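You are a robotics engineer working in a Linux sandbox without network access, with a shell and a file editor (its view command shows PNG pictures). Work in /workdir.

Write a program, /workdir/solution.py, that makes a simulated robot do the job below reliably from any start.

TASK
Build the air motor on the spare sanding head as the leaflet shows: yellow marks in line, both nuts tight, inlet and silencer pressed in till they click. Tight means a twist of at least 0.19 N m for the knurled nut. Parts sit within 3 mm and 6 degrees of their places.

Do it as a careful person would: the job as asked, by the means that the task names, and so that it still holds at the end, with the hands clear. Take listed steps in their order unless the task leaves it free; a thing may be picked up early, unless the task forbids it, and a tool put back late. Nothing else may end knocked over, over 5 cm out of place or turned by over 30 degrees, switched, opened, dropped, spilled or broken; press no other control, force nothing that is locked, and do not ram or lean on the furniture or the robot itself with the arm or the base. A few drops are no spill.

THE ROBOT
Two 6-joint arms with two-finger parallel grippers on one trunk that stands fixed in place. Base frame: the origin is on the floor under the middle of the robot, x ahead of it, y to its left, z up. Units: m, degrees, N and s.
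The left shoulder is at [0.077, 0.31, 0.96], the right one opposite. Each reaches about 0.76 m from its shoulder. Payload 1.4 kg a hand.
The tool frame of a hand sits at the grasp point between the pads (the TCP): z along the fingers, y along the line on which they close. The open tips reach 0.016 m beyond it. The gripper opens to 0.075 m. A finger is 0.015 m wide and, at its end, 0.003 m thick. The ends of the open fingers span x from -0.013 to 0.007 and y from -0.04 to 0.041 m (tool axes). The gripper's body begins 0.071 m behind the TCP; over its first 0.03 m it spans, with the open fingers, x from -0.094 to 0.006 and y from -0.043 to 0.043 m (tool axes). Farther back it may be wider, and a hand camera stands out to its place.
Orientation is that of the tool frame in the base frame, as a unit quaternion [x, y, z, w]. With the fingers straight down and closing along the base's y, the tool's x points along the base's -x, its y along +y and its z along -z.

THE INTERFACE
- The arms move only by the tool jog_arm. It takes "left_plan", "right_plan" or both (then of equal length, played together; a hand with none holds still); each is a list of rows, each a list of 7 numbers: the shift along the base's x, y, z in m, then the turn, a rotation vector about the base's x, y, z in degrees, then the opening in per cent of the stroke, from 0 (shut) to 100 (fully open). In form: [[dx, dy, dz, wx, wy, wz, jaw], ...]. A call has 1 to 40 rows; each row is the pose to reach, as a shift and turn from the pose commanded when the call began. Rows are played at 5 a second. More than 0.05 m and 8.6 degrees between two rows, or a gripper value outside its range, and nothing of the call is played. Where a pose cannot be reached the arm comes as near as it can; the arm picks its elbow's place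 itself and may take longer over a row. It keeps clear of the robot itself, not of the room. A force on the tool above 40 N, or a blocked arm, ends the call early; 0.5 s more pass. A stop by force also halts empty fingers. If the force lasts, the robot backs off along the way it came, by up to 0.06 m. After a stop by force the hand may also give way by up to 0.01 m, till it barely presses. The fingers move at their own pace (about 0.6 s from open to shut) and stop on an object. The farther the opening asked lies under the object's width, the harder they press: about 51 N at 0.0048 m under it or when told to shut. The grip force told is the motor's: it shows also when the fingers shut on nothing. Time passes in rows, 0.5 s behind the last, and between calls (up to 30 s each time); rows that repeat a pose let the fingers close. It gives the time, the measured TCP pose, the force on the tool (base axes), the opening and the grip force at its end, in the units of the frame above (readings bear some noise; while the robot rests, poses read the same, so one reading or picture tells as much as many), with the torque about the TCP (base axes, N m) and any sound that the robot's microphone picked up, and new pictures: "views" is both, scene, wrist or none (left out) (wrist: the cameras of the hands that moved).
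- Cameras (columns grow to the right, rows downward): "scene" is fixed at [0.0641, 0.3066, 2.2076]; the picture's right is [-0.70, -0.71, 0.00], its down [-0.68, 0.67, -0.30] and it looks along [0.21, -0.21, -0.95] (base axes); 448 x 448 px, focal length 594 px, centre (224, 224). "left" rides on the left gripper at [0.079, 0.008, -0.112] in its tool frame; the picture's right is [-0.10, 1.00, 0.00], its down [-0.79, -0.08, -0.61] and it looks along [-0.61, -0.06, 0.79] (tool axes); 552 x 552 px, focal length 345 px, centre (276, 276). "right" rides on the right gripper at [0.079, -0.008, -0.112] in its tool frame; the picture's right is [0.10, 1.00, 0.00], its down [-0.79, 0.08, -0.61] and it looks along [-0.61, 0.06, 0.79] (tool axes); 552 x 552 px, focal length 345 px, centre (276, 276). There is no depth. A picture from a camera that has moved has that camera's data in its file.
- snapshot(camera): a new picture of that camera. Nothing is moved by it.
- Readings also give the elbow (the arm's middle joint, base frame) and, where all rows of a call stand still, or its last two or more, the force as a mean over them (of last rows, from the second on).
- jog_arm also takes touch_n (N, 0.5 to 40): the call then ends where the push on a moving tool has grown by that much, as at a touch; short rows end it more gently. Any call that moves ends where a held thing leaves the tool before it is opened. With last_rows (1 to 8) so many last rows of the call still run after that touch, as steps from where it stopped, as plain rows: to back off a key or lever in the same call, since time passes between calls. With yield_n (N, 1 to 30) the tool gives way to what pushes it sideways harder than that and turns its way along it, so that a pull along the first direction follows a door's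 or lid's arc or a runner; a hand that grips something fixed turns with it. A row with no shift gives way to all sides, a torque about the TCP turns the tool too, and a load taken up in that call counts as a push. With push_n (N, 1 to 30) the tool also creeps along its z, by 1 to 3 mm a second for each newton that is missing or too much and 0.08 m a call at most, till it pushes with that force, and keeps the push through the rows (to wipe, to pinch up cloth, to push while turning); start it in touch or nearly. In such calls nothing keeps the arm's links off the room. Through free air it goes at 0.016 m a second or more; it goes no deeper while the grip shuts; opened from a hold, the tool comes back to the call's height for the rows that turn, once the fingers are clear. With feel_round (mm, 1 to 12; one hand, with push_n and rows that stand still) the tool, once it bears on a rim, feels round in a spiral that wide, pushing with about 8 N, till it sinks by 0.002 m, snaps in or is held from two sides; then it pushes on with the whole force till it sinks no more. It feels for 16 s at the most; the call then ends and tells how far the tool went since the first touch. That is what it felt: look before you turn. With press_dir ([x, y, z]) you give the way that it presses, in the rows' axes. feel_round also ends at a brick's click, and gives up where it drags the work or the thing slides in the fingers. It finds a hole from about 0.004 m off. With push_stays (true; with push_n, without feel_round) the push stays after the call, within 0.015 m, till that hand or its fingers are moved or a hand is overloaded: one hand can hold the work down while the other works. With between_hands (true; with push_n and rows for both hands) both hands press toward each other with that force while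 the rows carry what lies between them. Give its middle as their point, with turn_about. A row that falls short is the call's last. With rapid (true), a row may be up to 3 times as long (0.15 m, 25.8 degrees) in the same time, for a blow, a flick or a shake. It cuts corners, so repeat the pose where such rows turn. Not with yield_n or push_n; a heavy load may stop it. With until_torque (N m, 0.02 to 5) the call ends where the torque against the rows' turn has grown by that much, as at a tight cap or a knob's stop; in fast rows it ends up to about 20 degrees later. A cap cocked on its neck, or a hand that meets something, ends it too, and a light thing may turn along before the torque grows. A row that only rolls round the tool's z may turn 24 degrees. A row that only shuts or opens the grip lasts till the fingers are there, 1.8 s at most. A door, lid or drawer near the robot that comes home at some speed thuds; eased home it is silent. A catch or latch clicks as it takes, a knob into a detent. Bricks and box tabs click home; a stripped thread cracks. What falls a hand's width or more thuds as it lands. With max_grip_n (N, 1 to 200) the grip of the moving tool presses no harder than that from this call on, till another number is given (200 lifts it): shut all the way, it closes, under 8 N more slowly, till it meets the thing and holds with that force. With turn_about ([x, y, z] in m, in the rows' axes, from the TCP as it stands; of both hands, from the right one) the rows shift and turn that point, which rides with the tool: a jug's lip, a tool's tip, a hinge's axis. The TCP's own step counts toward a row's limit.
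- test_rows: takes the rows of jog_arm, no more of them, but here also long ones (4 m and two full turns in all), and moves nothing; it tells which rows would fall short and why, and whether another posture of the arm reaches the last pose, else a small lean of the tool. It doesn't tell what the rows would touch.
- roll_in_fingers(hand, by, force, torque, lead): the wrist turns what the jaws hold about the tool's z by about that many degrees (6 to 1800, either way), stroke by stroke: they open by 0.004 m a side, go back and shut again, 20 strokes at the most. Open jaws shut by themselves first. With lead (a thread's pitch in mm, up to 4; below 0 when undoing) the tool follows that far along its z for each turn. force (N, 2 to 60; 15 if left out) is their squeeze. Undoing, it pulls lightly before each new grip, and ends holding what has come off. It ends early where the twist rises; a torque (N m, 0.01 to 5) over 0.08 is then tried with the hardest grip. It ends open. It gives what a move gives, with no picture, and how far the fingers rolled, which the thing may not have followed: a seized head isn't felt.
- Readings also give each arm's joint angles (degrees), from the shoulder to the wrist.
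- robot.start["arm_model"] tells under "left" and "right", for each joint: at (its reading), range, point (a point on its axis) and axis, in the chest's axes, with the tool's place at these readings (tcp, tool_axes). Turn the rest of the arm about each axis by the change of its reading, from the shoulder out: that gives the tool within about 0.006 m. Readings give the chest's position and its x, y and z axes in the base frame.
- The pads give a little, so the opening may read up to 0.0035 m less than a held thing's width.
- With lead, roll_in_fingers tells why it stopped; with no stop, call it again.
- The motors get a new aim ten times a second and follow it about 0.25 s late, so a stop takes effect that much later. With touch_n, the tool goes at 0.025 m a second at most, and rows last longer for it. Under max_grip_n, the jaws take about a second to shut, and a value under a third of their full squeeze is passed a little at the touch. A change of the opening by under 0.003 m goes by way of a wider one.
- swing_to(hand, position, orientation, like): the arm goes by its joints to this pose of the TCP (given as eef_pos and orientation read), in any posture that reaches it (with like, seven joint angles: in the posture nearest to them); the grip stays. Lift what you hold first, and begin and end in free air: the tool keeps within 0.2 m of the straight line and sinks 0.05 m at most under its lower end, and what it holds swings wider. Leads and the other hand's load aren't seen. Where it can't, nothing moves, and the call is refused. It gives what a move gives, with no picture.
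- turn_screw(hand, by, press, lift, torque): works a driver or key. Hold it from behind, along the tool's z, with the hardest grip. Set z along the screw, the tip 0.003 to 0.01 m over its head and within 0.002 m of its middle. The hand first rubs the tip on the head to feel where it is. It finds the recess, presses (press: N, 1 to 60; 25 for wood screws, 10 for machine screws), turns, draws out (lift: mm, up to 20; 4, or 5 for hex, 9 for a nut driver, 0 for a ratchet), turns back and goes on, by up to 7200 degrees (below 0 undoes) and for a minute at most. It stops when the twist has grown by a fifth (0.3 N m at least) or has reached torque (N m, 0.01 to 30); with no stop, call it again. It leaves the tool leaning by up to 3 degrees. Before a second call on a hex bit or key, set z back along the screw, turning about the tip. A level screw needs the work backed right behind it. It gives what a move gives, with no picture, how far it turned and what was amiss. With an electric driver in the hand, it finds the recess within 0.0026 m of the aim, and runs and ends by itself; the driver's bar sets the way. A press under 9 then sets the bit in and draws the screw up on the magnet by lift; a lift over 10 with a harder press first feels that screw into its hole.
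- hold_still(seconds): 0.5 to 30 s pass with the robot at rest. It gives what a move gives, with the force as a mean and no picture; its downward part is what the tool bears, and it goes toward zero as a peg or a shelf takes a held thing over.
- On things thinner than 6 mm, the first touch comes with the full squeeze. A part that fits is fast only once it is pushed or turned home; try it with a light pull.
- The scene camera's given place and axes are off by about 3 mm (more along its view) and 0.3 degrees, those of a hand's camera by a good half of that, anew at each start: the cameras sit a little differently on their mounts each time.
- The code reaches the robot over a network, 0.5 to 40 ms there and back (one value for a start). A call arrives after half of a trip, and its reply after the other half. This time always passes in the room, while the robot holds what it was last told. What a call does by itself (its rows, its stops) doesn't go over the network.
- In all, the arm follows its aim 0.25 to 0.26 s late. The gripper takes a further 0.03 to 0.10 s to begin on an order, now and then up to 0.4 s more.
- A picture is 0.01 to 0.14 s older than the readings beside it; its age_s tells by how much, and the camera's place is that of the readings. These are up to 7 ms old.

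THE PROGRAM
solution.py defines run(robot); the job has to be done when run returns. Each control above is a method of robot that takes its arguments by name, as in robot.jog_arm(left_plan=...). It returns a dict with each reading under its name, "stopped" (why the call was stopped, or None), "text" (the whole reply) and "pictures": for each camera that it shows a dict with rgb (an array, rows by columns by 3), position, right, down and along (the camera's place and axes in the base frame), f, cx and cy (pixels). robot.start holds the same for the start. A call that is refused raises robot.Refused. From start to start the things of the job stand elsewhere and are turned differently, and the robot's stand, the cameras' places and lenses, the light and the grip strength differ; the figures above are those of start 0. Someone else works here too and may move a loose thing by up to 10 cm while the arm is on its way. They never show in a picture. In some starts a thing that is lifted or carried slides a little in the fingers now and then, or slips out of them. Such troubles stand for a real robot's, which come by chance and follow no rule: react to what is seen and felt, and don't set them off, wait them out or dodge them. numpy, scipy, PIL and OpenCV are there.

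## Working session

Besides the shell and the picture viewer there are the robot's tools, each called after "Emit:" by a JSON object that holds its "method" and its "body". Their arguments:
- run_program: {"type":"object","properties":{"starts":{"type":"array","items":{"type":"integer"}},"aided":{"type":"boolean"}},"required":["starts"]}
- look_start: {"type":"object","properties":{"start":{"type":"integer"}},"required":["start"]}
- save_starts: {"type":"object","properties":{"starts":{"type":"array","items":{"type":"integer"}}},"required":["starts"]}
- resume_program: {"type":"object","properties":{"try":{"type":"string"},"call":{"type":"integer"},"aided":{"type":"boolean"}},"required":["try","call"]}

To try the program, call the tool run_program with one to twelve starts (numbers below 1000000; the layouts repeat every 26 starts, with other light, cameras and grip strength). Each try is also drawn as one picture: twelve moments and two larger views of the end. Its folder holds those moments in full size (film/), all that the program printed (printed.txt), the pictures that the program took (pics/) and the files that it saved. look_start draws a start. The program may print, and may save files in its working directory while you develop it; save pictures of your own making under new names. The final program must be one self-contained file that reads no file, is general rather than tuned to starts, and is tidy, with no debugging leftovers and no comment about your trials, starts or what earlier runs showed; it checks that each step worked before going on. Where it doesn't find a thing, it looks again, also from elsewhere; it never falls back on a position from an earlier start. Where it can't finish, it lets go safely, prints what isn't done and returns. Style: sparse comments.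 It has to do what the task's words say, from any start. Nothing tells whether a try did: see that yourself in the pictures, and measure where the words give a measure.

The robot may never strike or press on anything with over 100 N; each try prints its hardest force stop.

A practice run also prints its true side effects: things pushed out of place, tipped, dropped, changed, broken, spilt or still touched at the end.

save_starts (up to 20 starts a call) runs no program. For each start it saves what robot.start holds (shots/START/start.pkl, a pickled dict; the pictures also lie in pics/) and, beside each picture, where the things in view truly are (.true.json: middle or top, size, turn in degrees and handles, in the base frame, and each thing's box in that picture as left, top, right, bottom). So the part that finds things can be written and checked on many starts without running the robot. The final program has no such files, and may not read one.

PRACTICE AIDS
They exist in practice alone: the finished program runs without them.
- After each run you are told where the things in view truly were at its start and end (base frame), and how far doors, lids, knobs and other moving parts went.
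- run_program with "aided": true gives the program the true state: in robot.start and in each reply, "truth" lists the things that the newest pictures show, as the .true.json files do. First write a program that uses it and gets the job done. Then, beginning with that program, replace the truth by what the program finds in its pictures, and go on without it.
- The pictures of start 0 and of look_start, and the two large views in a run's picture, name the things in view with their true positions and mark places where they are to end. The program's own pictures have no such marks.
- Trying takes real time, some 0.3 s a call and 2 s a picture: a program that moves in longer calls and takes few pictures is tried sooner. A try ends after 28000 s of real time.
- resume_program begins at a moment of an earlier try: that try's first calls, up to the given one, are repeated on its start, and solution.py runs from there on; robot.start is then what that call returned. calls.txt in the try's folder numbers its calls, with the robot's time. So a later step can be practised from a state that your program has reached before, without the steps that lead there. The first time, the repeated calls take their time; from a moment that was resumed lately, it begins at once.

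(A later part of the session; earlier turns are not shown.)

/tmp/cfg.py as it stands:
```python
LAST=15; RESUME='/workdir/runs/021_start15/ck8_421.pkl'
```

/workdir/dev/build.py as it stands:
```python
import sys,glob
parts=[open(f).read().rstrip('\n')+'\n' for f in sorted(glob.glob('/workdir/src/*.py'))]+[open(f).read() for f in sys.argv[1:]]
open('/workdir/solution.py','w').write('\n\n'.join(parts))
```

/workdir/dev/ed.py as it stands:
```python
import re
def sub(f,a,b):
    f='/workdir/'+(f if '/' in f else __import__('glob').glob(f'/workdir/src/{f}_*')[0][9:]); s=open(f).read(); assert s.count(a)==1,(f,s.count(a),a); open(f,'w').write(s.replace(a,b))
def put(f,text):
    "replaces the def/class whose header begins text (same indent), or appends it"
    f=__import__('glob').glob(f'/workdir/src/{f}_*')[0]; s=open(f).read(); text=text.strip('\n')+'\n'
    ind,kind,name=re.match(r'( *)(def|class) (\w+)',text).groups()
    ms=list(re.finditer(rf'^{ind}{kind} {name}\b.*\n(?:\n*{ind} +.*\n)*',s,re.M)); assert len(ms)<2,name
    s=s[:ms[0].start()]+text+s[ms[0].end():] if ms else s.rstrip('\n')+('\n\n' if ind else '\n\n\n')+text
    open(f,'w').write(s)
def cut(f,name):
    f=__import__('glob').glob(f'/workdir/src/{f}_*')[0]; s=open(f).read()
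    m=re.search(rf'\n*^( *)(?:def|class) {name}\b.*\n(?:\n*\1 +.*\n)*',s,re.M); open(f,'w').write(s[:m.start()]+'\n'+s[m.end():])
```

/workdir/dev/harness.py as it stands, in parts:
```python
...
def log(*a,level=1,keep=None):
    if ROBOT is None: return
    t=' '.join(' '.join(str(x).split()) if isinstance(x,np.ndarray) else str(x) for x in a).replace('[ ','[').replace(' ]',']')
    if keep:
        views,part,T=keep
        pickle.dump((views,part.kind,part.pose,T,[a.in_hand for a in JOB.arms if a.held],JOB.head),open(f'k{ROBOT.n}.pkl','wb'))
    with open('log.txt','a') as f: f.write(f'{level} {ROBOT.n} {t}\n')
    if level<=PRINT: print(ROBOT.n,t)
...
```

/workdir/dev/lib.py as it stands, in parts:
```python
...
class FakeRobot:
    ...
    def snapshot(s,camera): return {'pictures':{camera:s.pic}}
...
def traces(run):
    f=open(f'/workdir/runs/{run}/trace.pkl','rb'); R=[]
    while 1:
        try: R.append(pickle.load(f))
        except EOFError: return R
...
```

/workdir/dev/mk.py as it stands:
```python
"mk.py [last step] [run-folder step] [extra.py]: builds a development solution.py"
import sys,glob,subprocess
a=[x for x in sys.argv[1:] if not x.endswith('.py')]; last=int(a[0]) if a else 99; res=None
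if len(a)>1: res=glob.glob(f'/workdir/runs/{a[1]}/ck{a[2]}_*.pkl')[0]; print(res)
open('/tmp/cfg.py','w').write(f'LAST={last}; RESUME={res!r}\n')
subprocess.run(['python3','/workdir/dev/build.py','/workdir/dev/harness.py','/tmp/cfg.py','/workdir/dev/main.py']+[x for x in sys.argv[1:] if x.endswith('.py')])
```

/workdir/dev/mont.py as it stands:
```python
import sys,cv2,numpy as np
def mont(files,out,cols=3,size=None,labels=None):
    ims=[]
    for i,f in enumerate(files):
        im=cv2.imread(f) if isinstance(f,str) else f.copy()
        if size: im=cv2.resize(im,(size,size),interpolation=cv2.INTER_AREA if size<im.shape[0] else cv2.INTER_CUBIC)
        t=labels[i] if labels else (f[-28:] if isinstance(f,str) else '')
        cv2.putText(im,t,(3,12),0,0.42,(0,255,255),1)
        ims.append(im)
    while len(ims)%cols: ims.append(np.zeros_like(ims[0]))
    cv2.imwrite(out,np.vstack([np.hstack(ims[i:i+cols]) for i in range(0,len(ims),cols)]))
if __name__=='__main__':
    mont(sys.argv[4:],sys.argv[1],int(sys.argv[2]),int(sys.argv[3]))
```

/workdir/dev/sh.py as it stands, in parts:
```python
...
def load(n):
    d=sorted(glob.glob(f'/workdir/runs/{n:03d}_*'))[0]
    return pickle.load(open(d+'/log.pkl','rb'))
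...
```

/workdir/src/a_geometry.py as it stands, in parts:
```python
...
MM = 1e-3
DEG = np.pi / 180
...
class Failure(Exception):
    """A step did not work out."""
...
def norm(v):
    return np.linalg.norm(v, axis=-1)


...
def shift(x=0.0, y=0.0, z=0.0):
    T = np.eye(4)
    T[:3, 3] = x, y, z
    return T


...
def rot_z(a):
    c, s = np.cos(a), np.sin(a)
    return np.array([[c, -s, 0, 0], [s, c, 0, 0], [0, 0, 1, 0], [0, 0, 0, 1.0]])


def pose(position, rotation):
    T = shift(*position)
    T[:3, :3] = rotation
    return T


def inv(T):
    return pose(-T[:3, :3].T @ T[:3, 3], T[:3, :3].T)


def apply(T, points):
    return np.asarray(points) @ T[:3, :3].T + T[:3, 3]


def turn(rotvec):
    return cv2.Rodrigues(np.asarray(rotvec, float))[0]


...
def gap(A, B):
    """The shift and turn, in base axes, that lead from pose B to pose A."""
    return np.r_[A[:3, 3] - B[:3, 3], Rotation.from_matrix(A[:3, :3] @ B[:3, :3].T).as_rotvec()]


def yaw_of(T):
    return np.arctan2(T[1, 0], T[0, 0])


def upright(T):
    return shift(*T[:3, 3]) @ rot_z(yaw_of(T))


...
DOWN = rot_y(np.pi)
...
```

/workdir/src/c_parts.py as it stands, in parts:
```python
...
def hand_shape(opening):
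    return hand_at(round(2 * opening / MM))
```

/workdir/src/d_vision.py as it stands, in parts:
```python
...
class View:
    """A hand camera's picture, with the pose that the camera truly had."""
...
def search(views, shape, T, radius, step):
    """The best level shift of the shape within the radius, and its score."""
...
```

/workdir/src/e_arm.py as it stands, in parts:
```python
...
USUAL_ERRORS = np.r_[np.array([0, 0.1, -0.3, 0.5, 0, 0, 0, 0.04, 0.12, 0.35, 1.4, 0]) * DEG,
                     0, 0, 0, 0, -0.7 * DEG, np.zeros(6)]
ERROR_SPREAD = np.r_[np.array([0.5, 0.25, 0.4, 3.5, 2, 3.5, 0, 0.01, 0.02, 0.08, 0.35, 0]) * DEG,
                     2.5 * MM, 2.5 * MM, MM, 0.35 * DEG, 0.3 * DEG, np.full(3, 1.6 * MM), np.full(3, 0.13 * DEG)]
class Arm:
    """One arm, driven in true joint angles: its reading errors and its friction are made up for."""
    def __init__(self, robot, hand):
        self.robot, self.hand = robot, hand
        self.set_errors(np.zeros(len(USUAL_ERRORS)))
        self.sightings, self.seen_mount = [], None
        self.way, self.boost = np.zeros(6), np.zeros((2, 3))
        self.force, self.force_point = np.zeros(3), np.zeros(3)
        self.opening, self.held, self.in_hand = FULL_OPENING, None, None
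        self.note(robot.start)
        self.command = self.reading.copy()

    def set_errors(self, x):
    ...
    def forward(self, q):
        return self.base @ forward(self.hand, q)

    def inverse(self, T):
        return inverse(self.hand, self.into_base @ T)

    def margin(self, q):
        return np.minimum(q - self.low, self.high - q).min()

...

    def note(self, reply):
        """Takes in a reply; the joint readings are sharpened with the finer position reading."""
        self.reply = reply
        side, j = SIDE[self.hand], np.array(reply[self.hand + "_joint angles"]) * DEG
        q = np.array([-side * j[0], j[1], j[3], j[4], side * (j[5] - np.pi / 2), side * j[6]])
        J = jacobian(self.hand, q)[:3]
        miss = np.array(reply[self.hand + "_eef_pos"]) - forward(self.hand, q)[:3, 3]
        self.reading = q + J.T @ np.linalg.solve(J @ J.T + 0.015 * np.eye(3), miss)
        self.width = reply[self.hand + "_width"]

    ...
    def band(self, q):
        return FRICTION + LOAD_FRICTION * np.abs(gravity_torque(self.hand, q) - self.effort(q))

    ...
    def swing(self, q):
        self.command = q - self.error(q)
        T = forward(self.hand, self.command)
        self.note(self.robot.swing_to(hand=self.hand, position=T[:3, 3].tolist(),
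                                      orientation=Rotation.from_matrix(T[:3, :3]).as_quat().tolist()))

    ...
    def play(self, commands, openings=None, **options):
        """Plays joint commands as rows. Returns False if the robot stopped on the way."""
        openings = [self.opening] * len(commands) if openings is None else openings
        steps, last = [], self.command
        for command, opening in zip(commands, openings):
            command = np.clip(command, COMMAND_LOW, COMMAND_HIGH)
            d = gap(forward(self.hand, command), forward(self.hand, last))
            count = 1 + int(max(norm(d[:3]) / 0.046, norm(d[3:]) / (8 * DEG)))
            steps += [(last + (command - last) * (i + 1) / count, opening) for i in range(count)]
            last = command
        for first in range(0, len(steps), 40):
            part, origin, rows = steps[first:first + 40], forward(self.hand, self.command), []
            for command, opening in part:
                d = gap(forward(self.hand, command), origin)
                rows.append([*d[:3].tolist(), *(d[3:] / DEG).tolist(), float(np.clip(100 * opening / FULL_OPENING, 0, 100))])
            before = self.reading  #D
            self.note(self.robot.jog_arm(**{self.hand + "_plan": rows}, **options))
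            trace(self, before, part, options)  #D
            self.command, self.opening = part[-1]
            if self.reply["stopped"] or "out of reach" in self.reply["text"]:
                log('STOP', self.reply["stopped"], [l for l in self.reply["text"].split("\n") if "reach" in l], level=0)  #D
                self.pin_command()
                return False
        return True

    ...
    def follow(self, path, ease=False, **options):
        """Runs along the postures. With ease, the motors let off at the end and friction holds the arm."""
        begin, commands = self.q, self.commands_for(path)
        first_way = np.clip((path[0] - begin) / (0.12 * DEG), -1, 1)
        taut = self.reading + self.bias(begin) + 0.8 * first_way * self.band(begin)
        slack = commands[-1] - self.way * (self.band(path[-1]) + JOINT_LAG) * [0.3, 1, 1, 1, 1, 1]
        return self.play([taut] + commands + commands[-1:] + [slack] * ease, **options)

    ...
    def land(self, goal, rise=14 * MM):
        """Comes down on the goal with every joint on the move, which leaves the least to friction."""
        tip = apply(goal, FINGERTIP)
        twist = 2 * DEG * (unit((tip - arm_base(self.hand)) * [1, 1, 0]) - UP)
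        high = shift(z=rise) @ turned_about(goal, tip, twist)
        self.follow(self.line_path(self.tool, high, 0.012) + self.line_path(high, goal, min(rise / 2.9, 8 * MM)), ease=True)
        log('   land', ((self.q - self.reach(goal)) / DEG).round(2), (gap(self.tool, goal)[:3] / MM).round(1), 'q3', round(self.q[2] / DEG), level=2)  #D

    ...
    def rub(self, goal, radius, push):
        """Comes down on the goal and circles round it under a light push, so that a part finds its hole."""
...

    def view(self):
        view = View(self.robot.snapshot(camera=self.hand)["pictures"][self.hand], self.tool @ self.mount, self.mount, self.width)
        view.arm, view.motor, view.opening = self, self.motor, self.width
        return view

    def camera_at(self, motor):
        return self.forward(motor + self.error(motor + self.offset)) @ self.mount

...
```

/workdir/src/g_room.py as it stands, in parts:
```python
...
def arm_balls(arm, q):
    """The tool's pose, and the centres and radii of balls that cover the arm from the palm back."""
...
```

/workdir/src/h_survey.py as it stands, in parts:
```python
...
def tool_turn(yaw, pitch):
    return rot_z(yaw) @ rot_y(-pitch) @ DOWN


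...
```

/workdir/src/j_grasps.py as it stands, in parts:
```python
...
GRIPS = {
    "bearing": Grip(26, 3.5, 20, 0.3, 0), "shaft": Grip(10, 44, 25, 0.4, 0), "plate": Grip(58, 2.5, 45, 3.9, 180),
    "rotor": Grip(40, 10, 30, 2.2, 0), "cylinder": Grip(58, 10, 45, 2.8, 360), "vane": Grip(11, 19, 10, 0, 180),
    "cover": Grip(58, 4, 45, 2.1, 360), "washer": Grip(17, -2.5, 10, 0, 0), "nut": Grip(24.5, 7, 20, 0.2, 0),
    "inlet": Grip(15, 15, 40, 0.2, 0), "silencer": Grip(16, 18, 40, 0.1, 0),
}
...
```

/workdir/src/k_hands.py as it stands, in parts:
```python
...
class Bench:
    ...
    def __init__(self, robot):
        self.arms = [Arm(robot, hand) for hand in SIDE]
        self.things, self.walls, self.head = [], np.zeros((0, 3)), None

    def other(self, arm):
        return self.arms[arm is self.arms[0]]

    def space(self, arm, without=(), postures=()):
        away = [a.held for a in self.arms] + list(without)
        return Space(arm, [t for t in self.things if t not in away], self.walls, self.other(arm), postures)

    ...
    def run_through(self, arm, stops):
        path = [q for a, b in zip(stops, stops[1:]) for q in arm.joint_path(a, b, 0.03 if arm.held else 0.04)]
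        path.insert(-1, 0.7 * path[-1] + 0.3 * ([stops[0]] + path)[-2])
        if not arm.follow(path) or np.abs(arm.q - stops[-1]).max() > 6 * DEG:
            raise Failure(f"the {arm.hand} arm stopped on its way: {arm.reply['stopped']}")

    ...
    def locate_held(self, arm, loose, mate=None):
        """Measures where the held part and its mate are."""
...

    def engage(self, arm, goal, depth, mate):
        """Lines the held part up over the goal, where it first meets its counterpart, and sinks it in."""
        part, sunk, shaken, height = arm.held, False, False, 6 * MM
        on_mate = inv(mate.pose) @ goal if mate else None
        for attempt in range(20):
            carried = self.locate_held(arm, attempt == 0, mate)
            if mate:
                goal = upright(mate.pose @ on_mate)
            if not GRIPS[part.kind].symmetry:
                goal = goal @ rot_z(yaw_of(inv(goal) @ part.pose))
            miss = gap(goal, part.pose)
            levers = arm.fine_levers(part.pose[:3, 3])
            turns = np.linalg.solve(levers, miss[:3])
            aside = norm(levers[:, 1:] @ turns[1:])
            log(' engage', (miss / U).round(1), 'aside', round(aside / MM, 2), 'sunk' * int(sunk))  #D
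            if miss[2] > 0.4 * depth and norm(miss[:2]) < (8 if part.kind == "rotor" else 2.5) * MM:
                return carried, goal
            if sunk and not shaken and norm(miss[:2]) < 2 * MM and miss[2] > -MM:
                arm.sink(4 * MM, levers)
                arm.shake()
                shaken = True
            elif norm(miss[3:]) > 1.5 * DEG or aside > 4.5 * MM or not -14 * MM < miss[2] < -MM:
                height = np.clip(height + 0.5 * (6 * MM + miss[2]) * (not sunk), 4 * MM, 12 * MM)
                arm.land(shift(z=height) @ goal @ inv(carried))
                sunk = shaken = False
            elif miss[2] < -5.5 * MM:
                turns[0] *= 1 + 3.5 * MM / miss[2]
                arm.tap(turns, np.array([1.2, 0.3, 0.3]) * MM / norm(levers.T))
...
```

View /workdir/view/a.png

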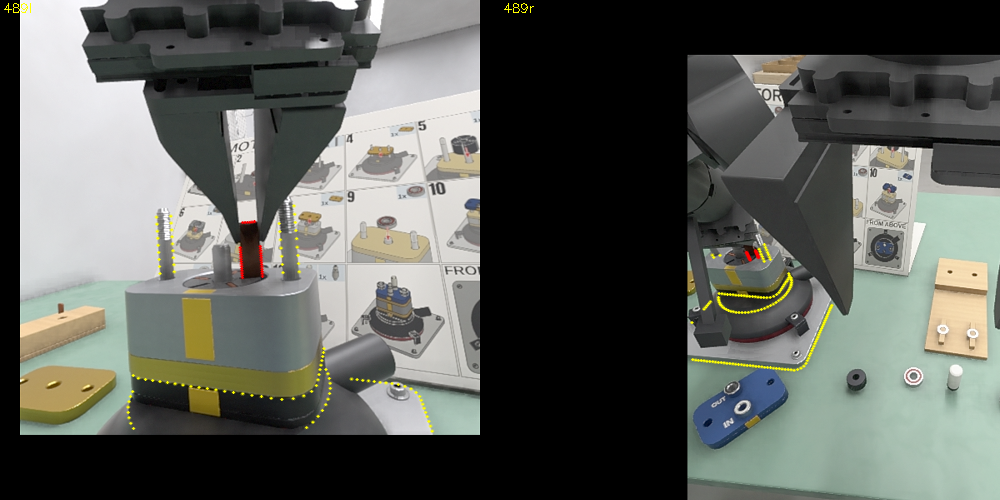

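```bash
cd /workdir/dev
python3 - <<'E'
from ed import *
put('e','''
    def view(self):
        self.note(self.robot.snapshot(camera=self.hand))
        view = View(self.reply["pictures"][self.hand], self.tool @ self.mount, self.mount, self.width)
        view.arm, view.motor, view.opening = self, self.motor, self.width
        return view
''')
sub('k',"if not arm.follow(path) or","if not arm.follow(path, ease=True) or")
put('k','''
    def engage(self, arm, goal, depth, mate):
        """Lines the held part up over the goal, where it first meets its counterpart, and rubs it in."""
        part = arm.held
        on_mate = inv(mate.pose) @ goal if mate else None
        for attempt in range(12):
            carried = self.locate_held(arm, attempt == 0, mate)
            if mate:
                goal = upright(mate.pose @ on_mate)
            if not GRIPS[part.kind].symmetry:
                goal = goal @ rot_z(yaw_of(inv(goal) @ part.pose))
            miss = gap(goal, part.pose)
            log(' engage', (miss / U).round(1))  #D
            if miss[2] > 0.45 * depth and norm(miss[:2]) < (8 if part.kind == "rotor" else 3) * MM:
                return carried, goal
            if attempt or norm(miss[3:]) > 1.5 * DEG or norm(miss[:2]) > 4 * MM:
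                arm.land(shift(z=5 * MM) @ goal @ inv(carried))
            arm.rub(goal @ inv(carried), (3 + attempt % 3) * MM, 2.5)
        raise Failure(f"the {part.kind} did not go in")
''')
E
python3 mk.py 19
```

```text
(no output)
```

Emit:
{"method": "run_program", "body": {"starts": [0,15,13], "aided": true}}

```text
start 0: the program crashed; ended at 4 s after 4 calls; force stops 0; side effects: none; picture: runs/023_start0/film.png
truly, at the start (base frame, m): ball bearing middle [0.325, 0.25, 0.744], turned 60.0 degrees; ball bearing middle [0.341, -0.276, 0.744], turned 29.0 degrees; motor shaft middle [0.584, 0.328, 0.781], turned -85.0 degrees; end plate middle [0.417, 0.172, 0.745], turned -73.0 degrees; end plate middle [0.344, -0.154, 0.745], turned 108.0 degrees; rotor middle [0.323, 0.118, 0.755], turned 43.0 degrees; motor cylinder middle [0.311, 0.011, 0.755], turned 138.0 degrees; vane middle [0.476, 0.368, 0.761], turned -85.0 degrees; vane middle [0.508, 0.371, 0.761], turned -85.0 degrees; vane middle [0.54, 0.373, 0.761], turned -85.0 degrees; vane middle [0.572, 0.376, 0.761], turned -85.0 degrees; vane middle [0.603, 0.379, 0.761], turned -85.0 degrees; motor cover middle [0.349, -0.378, 0.754], turned -173.0 degrees; washer middle [0.456, -0.304, 0.757], turned -86.0 degrees; washer middle [0.459, -0.348, 0.757], turned -86.0 degrees; knurled nut middle [0.514, -0.471, 0.749], turned 106.0 degrees
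truly, at the end (base frame, m): ball bearing middle [0.325, 0.25, 0.744], turned 60.0 degrees; ball bearing middle [0.341, -0.276, 0.744], turned 29.0 degrees; motor shaft middle [0.584, 0.328, 0.781], turned -85.0 degrees; end plate middle [0.417, 0.172, 0.745], turned -73.0 degrees; end plate middle [0.344, -0.154, 0.745], turned 108.0 degrees; rotor middle [0.323, 0.118, 0.755], turned 43.0 degrees; motor cylinder middle [0.311, 0.011, 0.755], turned 138.0 degrees; motor cover middle [0.349, -0.378, 0.754], turned -173.0 degrees; washer middle [0.456, -0.304, 0.757], turned -86.0 degrees; washer middle [0.459, -0.348, 0.757], turned -86.0 degrees; knurled nut middle [0.514, -0.471, 0.749], turned 106.0 degrees; knurled nut middle [0.554, -0.205, 0.749], turned 27.0 degrees; air inlet middle [0.614, -0.196, 0.762], turned 46.0 degrees; silencer middle [0.64, -0.389, 0.764], turned -16.0 degrees; parts board middle [0.526, -0.321, 0.75], turned -86.0 degrees; vane block middle [0.542, 0.352, 0.754], turned -85.0 degrees
Traceback (most recent call last):
  File "solution.py", line 1857, in run
    ROBOT=Counted(robot); JOB=Job(ROBOT); JOB.survey(); first=0
                                          ~~~~~~~~~~^^
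  File "solution.py", line 1594, in survey
    seen, self.head = look_round(arm, self.head)
                      ~~~~~~~~~~^^^^^^^^^^^^^^^^
  File "solution.py", line 1158, in look_round
    views.append(arm.view())
                 ~~~~~~~~^^
  File "solution.py", line 837, in view
    self.note(self.robot.snapshot(camera=self.hand))
    ~~~~~~~~~^^^^^^^^^^^^^^^^^^^^^^^^^^^^^^^^^^^^^^^
  File "solution.py", line 651, in note
    side, j = SIDE[self.hand], np.array(reply[self.hand + "_joint angles"]) * DEG
                                        ~~~~~^^^^^^^^^^^^^^^^^^^^^^^^^^^^^
KeyError: 'left_joint angles'

start 15: the program crashed; ended at 4 s after 4 calls; force stops 0; side effects: none; picture: runs/023_start15/film.png
truly, at the start (base frame, m): ball bearing middle [0.44, 0.323, 0.744], turned -78.0 degrees; ball bearing middle [0.389, -0.302, 0.744], turned -44.0 degrees; motor shaft middle [0.626, 0.251, 0.781], turned -100.0 degrees; end plate middle [0.529, 0.136, 0.745], turned -86.0 degrees; end plate middle [0.506, -0.254, 0.745], turned -163.0 degrees; rotor middle [0.289, 0.087, 0.755], turned -82.0 degrees; motor cylinder middle [0.392, 0.231, 0.755], turned 106.0 degrees; vane middle [0.532, 0.317, 0.761], turned -100.0 degrees; vane middle [0.564, 0.311, 0.761], turned -100.0 degrees; vane middle [0.595, 0.306, 0.761], turned -100.0 degrees; vane middle [0.627, 0.301, 0.761], turned -100.0 degrees; vane middle [0.658, 0.296, 0.761], turned -100.0 degrees; motor cover middle [0.332, -0.1, 0.754], turned -41.0 degrees; washer middle [0.464, -0.339, 0.757], turned -94.0 degrees; washer middle [0.461, -0.382, 0.757], turned -94.0 degrees; knurled nut middle [0.375, -0.229, 0.749], turned -125.0 degrees
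truly, at the end (base frame, m): ball bearing middle [0.44, 0.323, 0.744], turned -78.0 degrees; ball bearing middle [0.389, -0.302, 0.744], turned -44.0 degrees; motor shaft middle [0.626, 0.251, 0.781], turned -100.0 degrees; end plate middle [0.529, 0.136, 0.745], turned -86.0 degrees; end plate middle [0.506, -0.254, 0.745], turned -163.0 degrees; rotor middle [0.289, 0.087, 0.755], turned -82.0 degrees; motor cylinder middle [0.392, 0.231, 0.755], turned 106.0 degrees; vane middle [0.532, 0.317, 0.761], turned -100.0 degrees; motor cover middle [0.332, -0.1, 0.754], turned -41.0 degrees; washer middle [0.464, -0.339, 0.757], turned -94.0 degrees; washer middle [0.461, -0.382, 0.757], turned -94.0 degrees; knurled nut middle [0.375, -0.229, 0.749], turned -125.0 degrees; knurled nut middle [0.368, -0.425, 0.749], turned 63.0 degrees; air inlet middle [0.496, -0.466, 0.762], turned -17.0 degrees; silencer middle [0.38, -0.354, 0.764], turned -43.0 degrees; parts board middle [0.53, -0.366, 0.75], turned -94.0 degrees
Traceback (most recent call last):
  File "solution.py", line 1857, in run
    ROBOT=Counted(robot); JOB=Job(ROBOT); JOB.survey(); first=0
                                          ~~~~~~~~~~^^
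  File "solution.py", line 1594, in survey
    seen, self.head = look_round(arm, self.head)
                      ~~~~~~~~~~^^^^^^^^^^^^^^^^
  File "solution.py", line 1158, in look_round
    views.append(arm.view())
                 ~~~~~~~~^^
  File "solution.py", line 837, in view
    self.note(self.robot.snapshot(camera=self.hand))
    ~~~~~~~~~^^^^^^^^^^^^^^^^^^^^^^^^^^^^^^^^^^^^^^^
  File "solution.py", line 651, in note
    side, j = SIDE[self.hand], np.array(reply[self.hand + "_joint angles"]) * DEG
                                        ~~~~~^^^^^^^^^^^^^^^^^^^^^^^^^^^^^
KeyError: 'left_joint angles'

start 13: the program crashed; ended at 4 s after 4 calls; force stops 0; side effects: none; picture: runs/023_start13/film.png
truly, at the start (base frame, m): ball bearing middle [0.387, 0.177, 0.744], turned 68.0 degrees; ball bearing middle [0.29, -0.044, 0.744], turned 87.0 degrees; motor shaft middle [0.573, 0.298, 0.781], turned -110.0 degrees; end plate middle [0.288, -0.135, 0.745], turned -13.0 degrees; end plate middle [0.299, -0.266, 0.745], turned -125.0 degrees; rotor middle [0.492, 0.203, 0.755], turned -8.0 degrees; motor cylinder middle [0.328, 0.379, 0.755], turned -4.0 degrees; vane middle [0.492, 0.38, 0.761], turned -110.0 degrees; vane middle [0.522, 0.369, 0.761], turned -110.0 degrees; vane middle [0.553, 0.358, 0.761], turned -110.0 degrees; vane middle [0.583, 0.347, 0.761], turned -110.0 degrees; vane middle [0.613, 0.336, 0.761], turned -110.0 degrees; motor cover middle [0.505, -0.198, 0.754], turned 87.0 degrees; washer middle [0.407, -0.315, 0.757], turned -90.0 degrees; washer middle [0.407, -0.359, 0.757], turned -90.0 degrees; knurled nut middle [0.435, -0.482, 0.749], turned 16.0 degrees
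truly, at the end (base frame, m): ball bearing middle [0.387, 0.177, 0.744], turned 68.0 degrees; ball bearing middle [0.29, -0.044, 0.744], turned 87.0 degrees; motor shaft middle [0.573, 0.298, 0.781], turned -110.0 degrees; end plate middle [0.288, -0.135, 0.745], turned -13.0 degrees; end plate middle [0.299, -0.266, 0.745], turned -125.0 degrees; rotor middle [0.492, 0.203, 0.755], turned -8.0 degrees; motor cylinder middle [0.328, 0.379, 0.755], turned -4.0 degrees; motor cover middle [0.505, -0.198, 0.754], turned 87.0 degrees; washer middle [0.407, -0.315, 0.757], turned -90.0 degrees; washer middle [0.407, -0.359, 0.757], turned -90.0 degrees; knurled nut middle [0.435, -0.482, 0.749], turned 16.0 degrees; knurled nut middle [0.501, -0.443, 0.749], turned 83.0 degrees; air inlet middle [0.474, -0.397, 0.762], turned -95.0 degrees; silencer middle [0.381, -0.252, 0.764], turned 5.0 degrees; parts board middle [0.475, -0.337, 0.75], turned -90.0 degrees; vane block middle [0.545, 0.337, 0.754], turned -110.0 degrees
Traceback (most recent call last):
  File "solution.py", line 1857, in run
    ROBOT=Counted(robot); JOB=Job(ROBOT); JOB.survey(); first=0
                                          ~~~~~~~~~~^^
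  File "solution.py", line 1594, in survey
    seen, self.head = look_round(arm, self.head)
                      ~~~~~~~~~~^^^^^^^^^^^^^^^^
  File "solution.py", line 1158, in look_round
    views.append(arm.view())
                 ~~~~~~~~^^
  File "solution.py", line 837, in view
    self.note(self.robot.snapshot(camera=self.hand))
    ~~~~~~~~~^^^^^^^^^^^^^^^^^^^^^^^^^^^^^^^^^^^^^^^
  File "solution.py", line 651, in note
    side, j = SIDE[self.hand], np.array(reply[self.hand + "_joint angles"]) * DEG
                                        ~~~~~^^^^^^^^^^^^^^^^^^^^^^^^^^^^^
KeyError: 'left_joint angles'
```

```bash
cd /workdir/dev; python3 - <<'E'
from ed import *
put('e','''
    def view(self):
        view = View(self.robot.snapshot(camera=self.hand)["pictures"][self.hand], self.tool @ self.mount, self.mount, self.width)
        view.arm, view.motor, view.opening = self, self.motor, self.width
        return view
''')
sub('e','''    def note(self, reply):''','''    def call(self, control, **arguments):
        reply = control(**arguments)
        self.note(reply)
        self.other.note(reply)
        self.heard += [line for line in reply["text"].splitlines() if line.startswith("heard")]

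    def note(self, reply):''')
sub('e','''        self.note(self.robot.swing_to(hand=self.hand, position=T[:3, 3].tolist(),
                                      orientation=Rotation.from_matrix(T[:3, :3]).as_quat().tolist()))''','''        self.call(self.robot.swing_to, hand=self.hand, position=T[:3, 3].tolist(),
                  orientation=Rotation.from_matrix(T[:3, :3]).as_quat().tolist())''')
sub('e','self.note(self.robot.jog_arm(**{self.hand + "_plan": rows}, **options))','self.call(self.robot.jog_arm, **{self.hand + "_plan": rows}, **options)')
sub('e','self.robot, self.hand = robot, hand','self.robot, self.hand, self.other, self.heard = robot, hand, None, []')
sub('k','''        self.things, self.walls''','''        self.arms[0].other, self.arms[1].other = self.arms[::-1]
        self.things, self.walls''')
cut('k','other')
s=open('../src/k_hands.py').read().replace('self.other(arm)','arm.other'); open('../src/k_hands.py','w').write(s)
E
grep -n "other(" ../src/*.py; python3 mk.py 19
```

```text
(no output)
```

Emit:
{"method": "run_program", "body": {"starts": [0,15], "aided": true}}

```text
start 0: the program ran to its end; ended at 286 s after 187 calls; force stops 0; side effects: none; picture: runs/024_start0/film.png
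truly, at the start (base frame, m): ball bearing middle [0.325, 0.25, 0.744], turned 60.0 degrees; ball bearing middle [0.341, -0.276, 0.744], turned 29.0 degrees; motor shaft middle [0.584, 0.328, 0.781], turned -85.0 degrees; end plate middle [0.417, 0.172, 0.745], turned -73.0 degrees; end plate middle [0.344, -0.154, 0.745], turned 108.0 degrees; rotor middle [0.323, 0.118, 0.755], turned 43.0 degrees; motor cylinder middle [0.311, 0.011, 0.755], turned 138.0 degrees; vane middle [0.476, 0.368, 0.761], turned -85.0 degrees; vane middle [0.508, 0.371, 0.761], turned -85.0 degrees; vane middle [0.54, 0.373, 0.761], turned -85.0 degrees; vane middle [0.572, 0.376, 0.761], turned -85.0 degrees; vane middle [0.603, 0.379, 0.761], turned -85.0 degrees; motor cover middle [0.349, -0.378, 0.754], turned -173.0 degrees; washer middle [0.456, -0.304, 0.757], turned -86.0 degrees; washer middle [0.459, -0.348, 0.757], turned -86.0 degrees; knurled nut middle [0.514, -0.471, 0.749], turned 106.0 degrees
truly, at the end (base frame, m): ball bearing middle [0.325, 0.25, 0.744], turned 60.0 degrees; motor shaft middle [0.489, -0.001, 0.833], turned -96.0 degrees; end plate middle [0.489, -0.002, 0.815], turned -90.0 degrees; end plate middle [0.344, -0.154, 0.745], turned 108.0 degrees; rotor middle [0.489, -0.001, 0.835], turned 75.0 degrees; motor cylinder middle [0.311, 0.011, 0.755], turned 138.0 degrees; motor cover middle [0.349, -0.378, 0.754], turned -173.0 degrees; knurled nut middle [0.514, -0.471, 0.749], turned 106.0 degrees; knurled nut middle [0.554, -0.205, 0.749], turned 27.0 degrees; air inlet middle [0.614, -0.196, 0.762], turned 46.0 degrees; silencer middle [0.64, -0.389, 0.764], turned -16.0 degrees; vane block middle [0.542, 0.352, 0.754], turned -85.0 degrees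; parts board middle [0.526, -0.321, 0.75], turned -86.0 degrees; leaflet middle [0.752, -0.075, 0.873], turned -93.0 degrees
step 4 187     self.pick(part, grasp)
    ~~~~~~~~~^^^^^^^^^^^^^
  File "solution.py", line 1462, in pick
    raise Lost(f"the fingers missed the {part.kind}")
sol.Lost: the fingers missed the cylinder

real 214 cpu 15

start 15: the program ran to its end; ended at 571 s after 327 calls; force stops 0; side effects: none; picture: runs/024_start15/film.png
truly, at the start (base frame, m): ball bearing middle [0.44, 0.323, 0.744], turned -78.0 degrees; ball bearing middle [0.389, -0.302, 0.744], turned -44.0 degrees; motor shaft middle [0.626, 0.251, 0.781], turned -100.0 degrees; end plate middle [0.529, 0.136, 0.745], turned -86.0 degrees; end plate middle [0.506, -0.254, 0.745], turned -163.0 degrees; rotor middle [0.289, 0.087, 0.755], turned -82.0 degrees; motor cylinder middle [0.392, 0.231, 0.755], turned 106.0 degrees; vane middle [0.532, 0.317, 0.761], turned -100.0 degrees; vane middle [0.564, 0.311, 0.761], turned -100.0 degrees; vane middle [0.595, 0.306, 0.761], turned -100.0 degrees; vane middle [0.627, 0.301, 0.761], turned -100.0 degrees; vane middle [0.658, 0.296, 0.761], turned -100.0 degrees; motor cover middle [0.332, -0.1, 0.754], turned -41.0 degrees; washer middle [0.464, -0.339, 0.757], turned -94.0 degrees; washer middle [0.461, -0.382, 0.757], turned -94.0 degrees; knurled nut middle [0.375, -0.229, 0.749], turned -125.0 degrees
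truly, at the end (base frame, m): ball bearing middle [0.389, -0.302, 0.744], turned -44.0 degrees; motor shaft middle [0.49, -0.051, 0.833], turned -112.0 degrees; end plate middle [0.529, 0.136, 0.745], turned -86.0 degrees; end plate middle [0.49, -0.052, 0.815], turned -89.0 degrees; rotor middle [0.49, -0.051, 0.835], turned -17.0 degrees; motor cylinder middle [0.49, -0.051, 0.835], turned -90.0 degrees; vane middle [0.505, -0.056, 0.835], turned -15.0 degrees; vane middle [0.48, -0.039, 0.835], turned -56.0 degrees; vane middle [0.498, -0.039, 0.835], turned -128.0 degrees; motor cover middle [0.332, -0.1, 0.754], turned -41.0 degrees; washer middle [0.464, -0.339, 0.757], turned -94.0 degrees; washer middle [0.461, -0.382, 0.757], turned -94.0 degrees; knurled nut middle [0.375, -0.229, 0.749], turned -125.0 degrees; knurled nut middle [0.368, -0.425, 0.749], turned 63.0 degrees; air inlet middle [0.496, -0.466, 0.762], turned -17.0 degrees; silencer middle [0.38, -0.354, 0.764], turned -43.0 degrees
step 8 327     arm = self.fetch(places)
  File "solution.py", line 1660, in fetch
    if grasp.score < min(WORKABLE if kind in TIPPY else GOOD, 0.8 * scored[0][0]):
                                                                    ~~~~~~^^^
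IndexError: list index out of range

real 659 cpu 25
```

```bash
cd /workdir/dev; ./lg 024_start0 0 999 1 | grep -v -e 'pick miss' -e slide; ./lg 024_start0 175 999 2 | tail -8; ./lg 024_start15 0 999 1 | grep -v -e 'pick miss' -e slide -e width
```

```text
68 cwd /workdir/runs/024_start0
68 FETCH bearing [.341 -.276 .74] right 1.45 pitch 15
76 width 24.9 17.4
82 engage [.3 5.1 -9.2 -.4 -.2 0]
86 engage [.3 .1 3.8 .3 -.4 0]
91 inspect [-.1 1. .6 -1. -.1 0] .62 152
91 FETCH shaft [.584 .328 .746] left 1.86 pitch 30
98 width 8.6 35.2
104 engage [-3.4 3.1 -6.6 0 1. 0]
108 engage [.5 -.6 6.5 -.1 .1 0]
114 inspect [-.1 -.3 .5 .2 -.1 0] .9 144
114 FETCH plate [.417 .172 .74] left 1.63 pitch 40
121 width 57.9 44.9
127 engage [2.9 -.9 -2.4 -.9 -.7 0]
130 engage [.2 0 11.7 -.7 -.2 .5]
138 inspect [-.4 0 .5 .3 0 .2] .91 243
138 FETCH rotor [.323 .118 .74] right 1.83 pitch 30
145 width 39.4 27.9
152 engage [-.7 3.8 -5.4 .3 -.4 0]
155 engage [-2. 3.1 -.7 .1 .3 0]
159 engage [1.4 -2.6 -.7 -.1 .1 0]
163 engage [3.8 -3.5 10 1.1 -1. 0]
170 inspect [-.4 1.1 .4 -.1 -.2 .2] .86 263
170 FETCH cylinder [.311 .011 .74] right 1.57 pitch 30
174 STOP None ["right hand out of reach, approached as far as the arm can: row 4 (row 4: the arm would meet the robot's body; short by .008 m and 2.0 degrees)"]
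177 STOP None ["right hand out of reach, approached as far as the arm can: row 1 (row 1: the arm would meet the robot's body; short by .004 m and 1.0 degrees)"]
180 STOP None ["right hand out of reach, approached as far as the arm can: row 2 (row 2: the arm would meet the robot's body; short by .015 m and 1.0 degrees)"]
183 STOP None ["right hand out of reach, approached as far as the arm can: row 1 (row 1: the arm would meet the robot's body; short by .006 m and 1.0 degrees)"]
185 width .1 36.8
187 Traceback (most recent call last):
179 relocate cylinder [.1 -.1 -.2 -.1 0 -.3] .79 206
179 pick miss [.2 -1.5 -25.] [-.7 -.8 .4]
180 STOP None ["right hand out of reach, approached as far as the arm can: row 2 (row 2: the arm would meet the robot's body; short by .015 m and 1.0 degrees)"]
182 relocate cylinder [-.3 0 0 -.1 0 .1] .79 206
182 pick miss [.4 -1.5 -25.] [-.7 -.8 .4]
183 STOP None ["right hand out of reach, approached as far as the arm can: row 1 (row 1: the arm would meet the robot's body; short by .006 m and 1.0 degrees)"]
185 width .1 36.8
187 Traceback (most recent call last):
68 cwd /workdir/runs/024_start15
68 FETCH bearing [.44 .323 .74] left 1.45 pitch 45
80 engage [.1 1.8 -10.3 .5 .4 0]
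83 engage [.3 -.3 3.7 .1 .9 0]
88 inspect [-.3 0 .3 -.1 .5 0] .84 184
88 FETCH shaft [.626 .251 .746] left 1.82 pitch 35
101 engage [-4.2 3. -9.6 .9 2.1 0]
105 engage [.6 -.4 7.2 -.3 -.2 0]
112 inspect [-.1 .2 .4 .1 -.2 .3] .84 144
112 FETCH plate [.506 -.254 .74] right 1.52 pitch 35
124 engage [2.1 -1.8 -9.4 -.1 -.6 -.2]
127 engage [.1 .2 10.4 .8 -.2 0]
136 inspect [0 0 .5 -.2 -.4 .6] .95 253
136 FETCH rotor [.289 .087 .74] right 1.82 pitch 35
151 engage [-.2 1. -10 -.2 0 0]
154 engage [1. 1.1 9.9 .8 -.9 0]
161 inspect [.4 .4 .3 -.1 -.1 .7] .84 260
161 DETOUR cylinder [.392 .231 .74] [.38 .24] left 1.75
175 FETCH cylinder [.378 .239 .741] left 1.62 pitch 45
190 engage [3.3 -.3 -3.3 -.8 -.6 0]
193 engage [.7 -.5 13.3 -1. -.2 .3]
201 inspect [0 -.2 .4 -.1 .2 .3] .84 366
201 FETCH vane [.617 .303 .748] left .67 pitch 40
215 engage [3.4 -1.4 -7.1 3.4 -.2 0]
219 engage [2.7 -.6 10.8 -.6 -.7 1.3]
219 turn rotor 24 .79
225 inspect [-.1 0 1.1 .1 -.3 .1] .4 34
225 FETCH vane [.591 .305 .746] left 1.38 pitch 40
238 engage [-.8 -.2 -10.8 0 .2 10.3]
242 engage [6.2 -.3 1.1 -.2 -.2 -13.2]
246 engage [.4 -1.2 11.7 -.2 -1.5 4.9]
246 turn rotor 0 .0
251 inspect [-.1 .1 1. -.1 -.3 -.1] .58 32
251 DETOUR vane [.527 .317 .746] [.42 .12] left 1.01
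266 FETCH vane [.415 .121 .74] right .82 pitch 20
281 engage [2.5 4.9 -12.5 -.2 .4 -.9]
285 engage [-2.7 1.8 -3.5 .1 .9 .4]
289 engage [-1.9 .5 -3.4 .1 .6 .2]
293 engage [-2. .5 -3.4 -.1 .2 .3]
297 engage [-2.1 .4 -3.3 .1 .9 0]
301 engage [-1.1 .8 -3.4 .5 .1 .4]
305 engage [-1.5 -.6 -3.3 -.4 .6 0]
309 engage [-1.1 2.3 -3.5 .5 .3 .7]
313 engage [-1.4 -.6 -3.6 -.7 .8 .4]
317 engage [-3.5 -.9 -.8 1.5 -1.6 .5]
321 engage [.9 0 9. .5 -.8 -2.8]
321 turn rotor 36 .22
327 inspect [-.2 -.2 1. .5 -.4 .2] .79 38
327 Traceback (most recent call last):
```

```bash
cd /workdir/dev; cat p1.py | cut -c1-250; python3 -c "
from lib import *
for r in traces('024_start0'):
  if r['n'] in(171,174,177,180):
    q=r['r']; T,c,rad=arm_balls(type('A',(),dict(hand='right',base=np.eye(4))),q); print(r['n'],(q/DEG).round(1),(r['c'][-1]/DEG).round(1),T[:3,3].round(3),c[5].round(3),(r['off']/DEG).round(1))
"; python3 -c "
import cv2,glob
f=sorted(glob.glob('/workdir/runs/024_start0/film/*')); print(f[-3:])"
```

```text
from lib import *
HEADS=pickle.load(open('dev/heads.pkl','rb'))
for s,d in surveys().items():
    log=loadlog(d); H=HEADS[s%26]; things=true_things({(t['name'],*t['centre']):t for e in log for t in e['truth']}.values())+[Thing('head',H,HEAD)]
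    arms=[Arm(FakeRobot(log[0]['reply']),h) for h in SIDE]; walls=np.array([[0,-1,H[1,3]+.58]]); t0=time.time(); out=[]
    for kind,x,y,z,entry,drops in [('bearing',0,0,62,8,(5,)),('shaft',0,0,58,12,(0,)),('plate',0,0,70,81,(0,10,20)),('rotor',0,0,80,48,(0,8)),('cylinder',0,0,80,71,(0,8)),('plate',0,0,110,41,(0,)),('bearing',0,0,120,8,(0,)),('cover',0,0,120,31,(0,)),
        pl=Place(kind,H@shift(x*MM,y*MM,z*MM),entry,drops); res=[]
        for p in things:
            if p.kind==kind and not p.built:
                sp=[Space(a,[t for t in things if t is not p],walls) for a in arms]; sc=place_scores(sp,pl); g=direct_grasp(kind,p.pose,sc)
                res.append((g.score,sc[0][0] if sc else 0,direct_grasp(kind,p.pose,[(2,x,h) for x in sp for h,_ in holds(kind)]).score if g.score<.9 else 0,g,p))
        r=max(res,key=lambda r:r[0]); g=r[3]; r[4].pose=pl.pose; r[4].built=True
        out.append(f"{kind[:3]} {r[0]:.1f}"+(f"{g.arm.hand[0]}{np.arcsin(-g.tool[2,0])/DEG:.0f}" if g.arm else '')+(f"[{r[1]:.1f},{r[2]:.1f}]" if r[0]<.9 else ''))
    print(s,H[:2,3].round(2),*out,round(time.time()-t0))
171 [  2.8 -11.6 108.8  68.8  -1.   -3. ] [  3.3 -11.7 108.6  68.7  -1.1  -3.2] [ 0.293 -0.289  1.004] [ 0.179 -0.296  1.102] [-0.   0.  -0.   4.2  0.6  0.4]
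174 [  62.    40.2   93.9   48.4  -29.7 -105.9] [  62.8   42.3   95.7   44.1  -30.9 -105.6] [0.292 0.041 0.795] [0.182 0.121 0.858] [-0.7 -0.1 -0.1  5.3  1.1  0.1]
177 [  62.1   40.2   93.9   48.5  -29.7 -105.9] [  62.8   42.6   95.7   43.8  -30.9 -105.7] [0.292 0.041 0.795] [0.181 0.121 0.858] [-0.7 -0.1 -0.1  5.3  1.1  0.1]
180 [  62.2   40.2   93.9   48.4  -29.7 -105.9] [  62.8   42.8   95.4   44.2  -30.9 -106. ] [0.292 0.041 0.795] [0.181 0.121 0.858] [-0.7 -0.1 -0.1  5.3  1.1  0.1]
['/workdir/runs/024_start0/film/09_205s.png', '/workdir/runs/024_start0/film/10_247s.png', '/workdir/runs/024_start0/film/11_286s.png']
```

View /workdir/runs/024_start0/film.png

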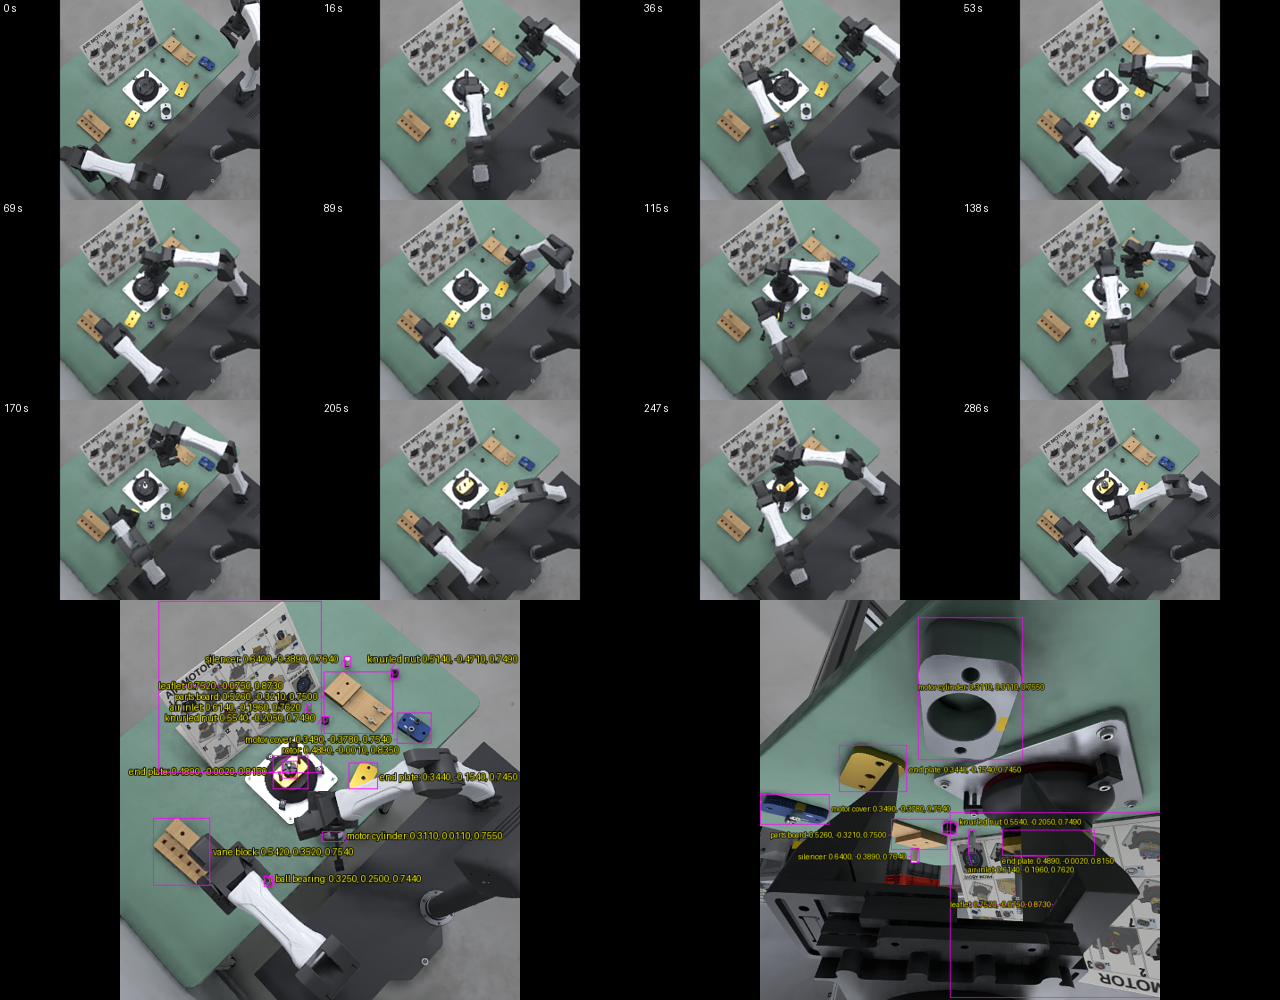

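```bash
cd /workdir/dev; cat > x3.py <<'E'
import pickle,re
def trace(*a): pass
def run(robot):
    a=Arm(robot,'right'); a.other=Arm(robot,'left'); a.set_errors(-USUAL_ERRORS/np.maximum(ERROR_SPREAD,1e-9)); out=[]
    a.swing(inverse('right',shift(.3,-.1,1.0)@DOWN)); o=forward('right',a.command); rng=np.random.default_rng(0)
    while len(out)<90:
        y,z=rng.choice([-.5,-.4,-.3,-.2,-.1,0,.06]),rng.uniform(.75,.92); R=tool_turn(rng.uniform(-100,140)*DEG,0); R=pose([0,0,0],turn(np.r_[rng.uniform(-25,25,2),0]*DEG))@R
        Ts=[shift(x,y,z)@R for x in np.arange(.38,.07,-.008)]; ok=[a.margin(inverse('right',T))>0 for T in Ts]+[False]; Ts=Ts[:ok.index(False)]
        if len(Ts)<16: continue
        r=robot.test_rows(right_plan=[(gap(T,o)/[1,1,1,DEG,DEG,DEG]).tolist()+[100] for T in Ts]); out.append((Ts,r['text']))
    pickle.dump(out,open('body.pkl','wb'))
E
python3 build.py x3.py
```

```text
(no output)
```

Emit:
{"method": "resume_program", "body": {"try": "024_start0", "call": 2, "aided": true}}

```text
start 0: the program ran to its end; ended at 5 s after 91 calls; force stops 0; side effects: none; picture: runs/025_start0/film.png
truly, at the start (base frame, m): ball bearing middle [0.325, 0.25, 0.744], turned 60.0 degrees; ball bearing middle [0.341, -0.276, 0.744], turned 29.0 degrees; motor shaft middle [0.584, 0.328, 0.781], turned -85.0 degrees; end plate middle [0.417, 0.172, 0.745], turned -73.0 degrees; end plate middle [0.344, -0.154, 0.745], turned 108.0 degrees; rotor middle [0.323, 0.118, 0.755], turned 43.0 degrees; motor cylinder middle [0.311, 0.011, 0.755], turned 138.0 degrees; vane middle [0.476, 0.368, 0.761], turned -85.0 degrees; vane middle [0.508, 0.371, 0.761], turned -85.0 degrees; vane middle [0.54, 0.373, 0.761], turned -85.0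 degrees; vane middle [0.572, 0.376, 0.761], turned -85.0 degrees; vane middle [0.603, 0.379, 0.761], turned -85.0 degrees; motor cover middle [0.349, -0.378, 0.754], turned -173.0 degrees; washer middle [0.456, -0.304, 0.757], turned -86.0 degrees; washer middle [0.459, -0.348, 0.757], turned -86.0 degrees; knurled nut middle [0.514, -0.471, 0.749], turned 106.0 degrees
truly, at the end (base frame, m): ball bearing middle [0.325, 0.25, 0.744], turned 60.0 degrees; ball bearing middle [0.341, -0.276, 0.744], turned 29.0 degrees; motor shaft middle [0.584, 0.328, 0.781], turned -85.0 degrees; end plate middle [0.417, 0.172, 0.745], turned -73.0 degrees; end plate middle [0.344, -0.154, 0.745], turned 108.0 degrees; rotor middle [0.323, 0.118, 0.755], turned 43.0 degrees; motor cylinder middle [0.311, 0.011, 0.755], turned 138.0 degrees; vane middle [0.476, 0.368, 0.761], turned -85.0 degrees; vane middle [0.508, 0.371, 0.761], turned -85.0 degrees; vane middle [0.54, 0.373, 0.761], turned -85.0 degrees; vane middle [0.572, 0.376, 0.761], turned -85.0 degrees; vane middle [0.603, 0.379, 0.761], turned -85.0 degrees; motor cover middle [0.349, -0.378, 0.754], turned -173.0 degrees; washer middle [0.456, -0.304, 0.757], turned -86.0 degrees; washer middle [0.459, -0.348, 0.757], turned -86.0 degrees; knurled nut middle [0.514, -0.471, 0.749], turned 106.0 degrees
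```

```bash
cd /workdir/dev; python3 -c "
from lib import *
import re
O=pickle.load(open('../runs/025_start0/body.pkl','rb')); print([t for _,t in O if 'body' in t][0][:600]); A=type('A',(),dict(hand='right',base=np.eye(4))); rows=[]
for Ts,t in O:
  m=re.search(r'row (\d+): the arm would meet',t); k=int(m.group(1))-1 if m else len(Ts)-1
  T,c,r=arm_balls(A,inverse('right',Ts[k])); hc=apply(T,hand_shape(.075).corners); P=np.vstack([c[:12]-r[:12,None]*[1,0,0],hc]); i=P[:,0].argmin()
  rows.append((bool(m),*(P[i]*1000).round().astype(int)[[1,0,2]],min(i,12)))
for h in (True,False): print(h,' | '.join(' '.join(map(str,r[1:])) for r in sorted(rows) if r[0]==h))
"
```

```text
right hand would fall short: row 24, 25, 26, 27, 28, 29, 30, 31, 32, 33, 34, 35, 36, 37, 38, 39 (row 24: the arm would meet the robot's body; short by 0.005 m and 0.0 degrees; no clear posture reaches the last pose from here)
True -550 40 936 5 | -497 115 933 5 | -468 113 976 5 | -462 136 901 5 | -443 59 877 5 | -393 161 808 12 | -380 103 1111 11 | -375 136 1108 11 | -371 105 983 5 | -359 74 884 5 | -350 113 931 5 | -340 61 1124 11 | -329 67 1045 5 | -327 32 1157 11 | -321 155 938 5 | -307 81 1149 11 | -301 107 975 5 | -295 50 1134 11 | -293 161 830 12 | -289 33 1124 11 | -288 34 1158 11 | -286 45 1152 11 | -285 83 1150 11 | -281 148 980 5 | -276 145 841 5 | -264 98 925 5 | -263 132 1132 11 | -260 22 1157 11 | -255 84 1134 11 | -247 111 930 5 | -243 114 1101 11 | -235 132 1103 11 | -228 92 1129 11 | -219 43 910 5 | -215 159 848 12 | -212 155 824 12 | -211 78 1163 11 | -209 72 955 5 | -201 146 862 5 | -197 103 1136 11 | -193 136 1121 11 | -181 115 925 5 | -177 131 1081 11 | -161 16 992 12 | -148 132 871 5 | -148 135 866 5 | -138 47 925 12 | -125 90 1011 5 | -124 94 1128 11 | -105 155 827 12 | -104 161 812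 12 | -95 112 971 5 | -78 147 952 5 | -67 120 939 5 | -57 111 982 5 | -54 123 878 5 | -49 155 847 12 | -46 127 1133 11 | -43 155 931 5 | -11 117 948 5 | -7 27 938 5 | -2 104 1120 11 | 13 135 1067 11 | 16 52 898 5 | 22 -27 922 12 | 56 88 922 5 | 60 160 832 12 | 67 58 974 5 | 67 103 945 12 | 74 28 925 5 | 74 95 908 5 | 76 36 982 5
False -567 20 909 12 | -566 -72 915 5 | -531 -33 1028 5 | -517 4 1011 5 | -500 201 753 12 | -375 137 1069 11 | -363 114 1122 11 | -337 65 1126 11 | -315 55 1121 11 | -302 28 1122 11 | -292 24 1127 11 | -191 -6 1014 5 | -121 20 947 12 | -112 156 1139 11 | -112 193 1147 11 | -67 -42 1011 5 | -29 18 996 5 | 50 19 970 12
```

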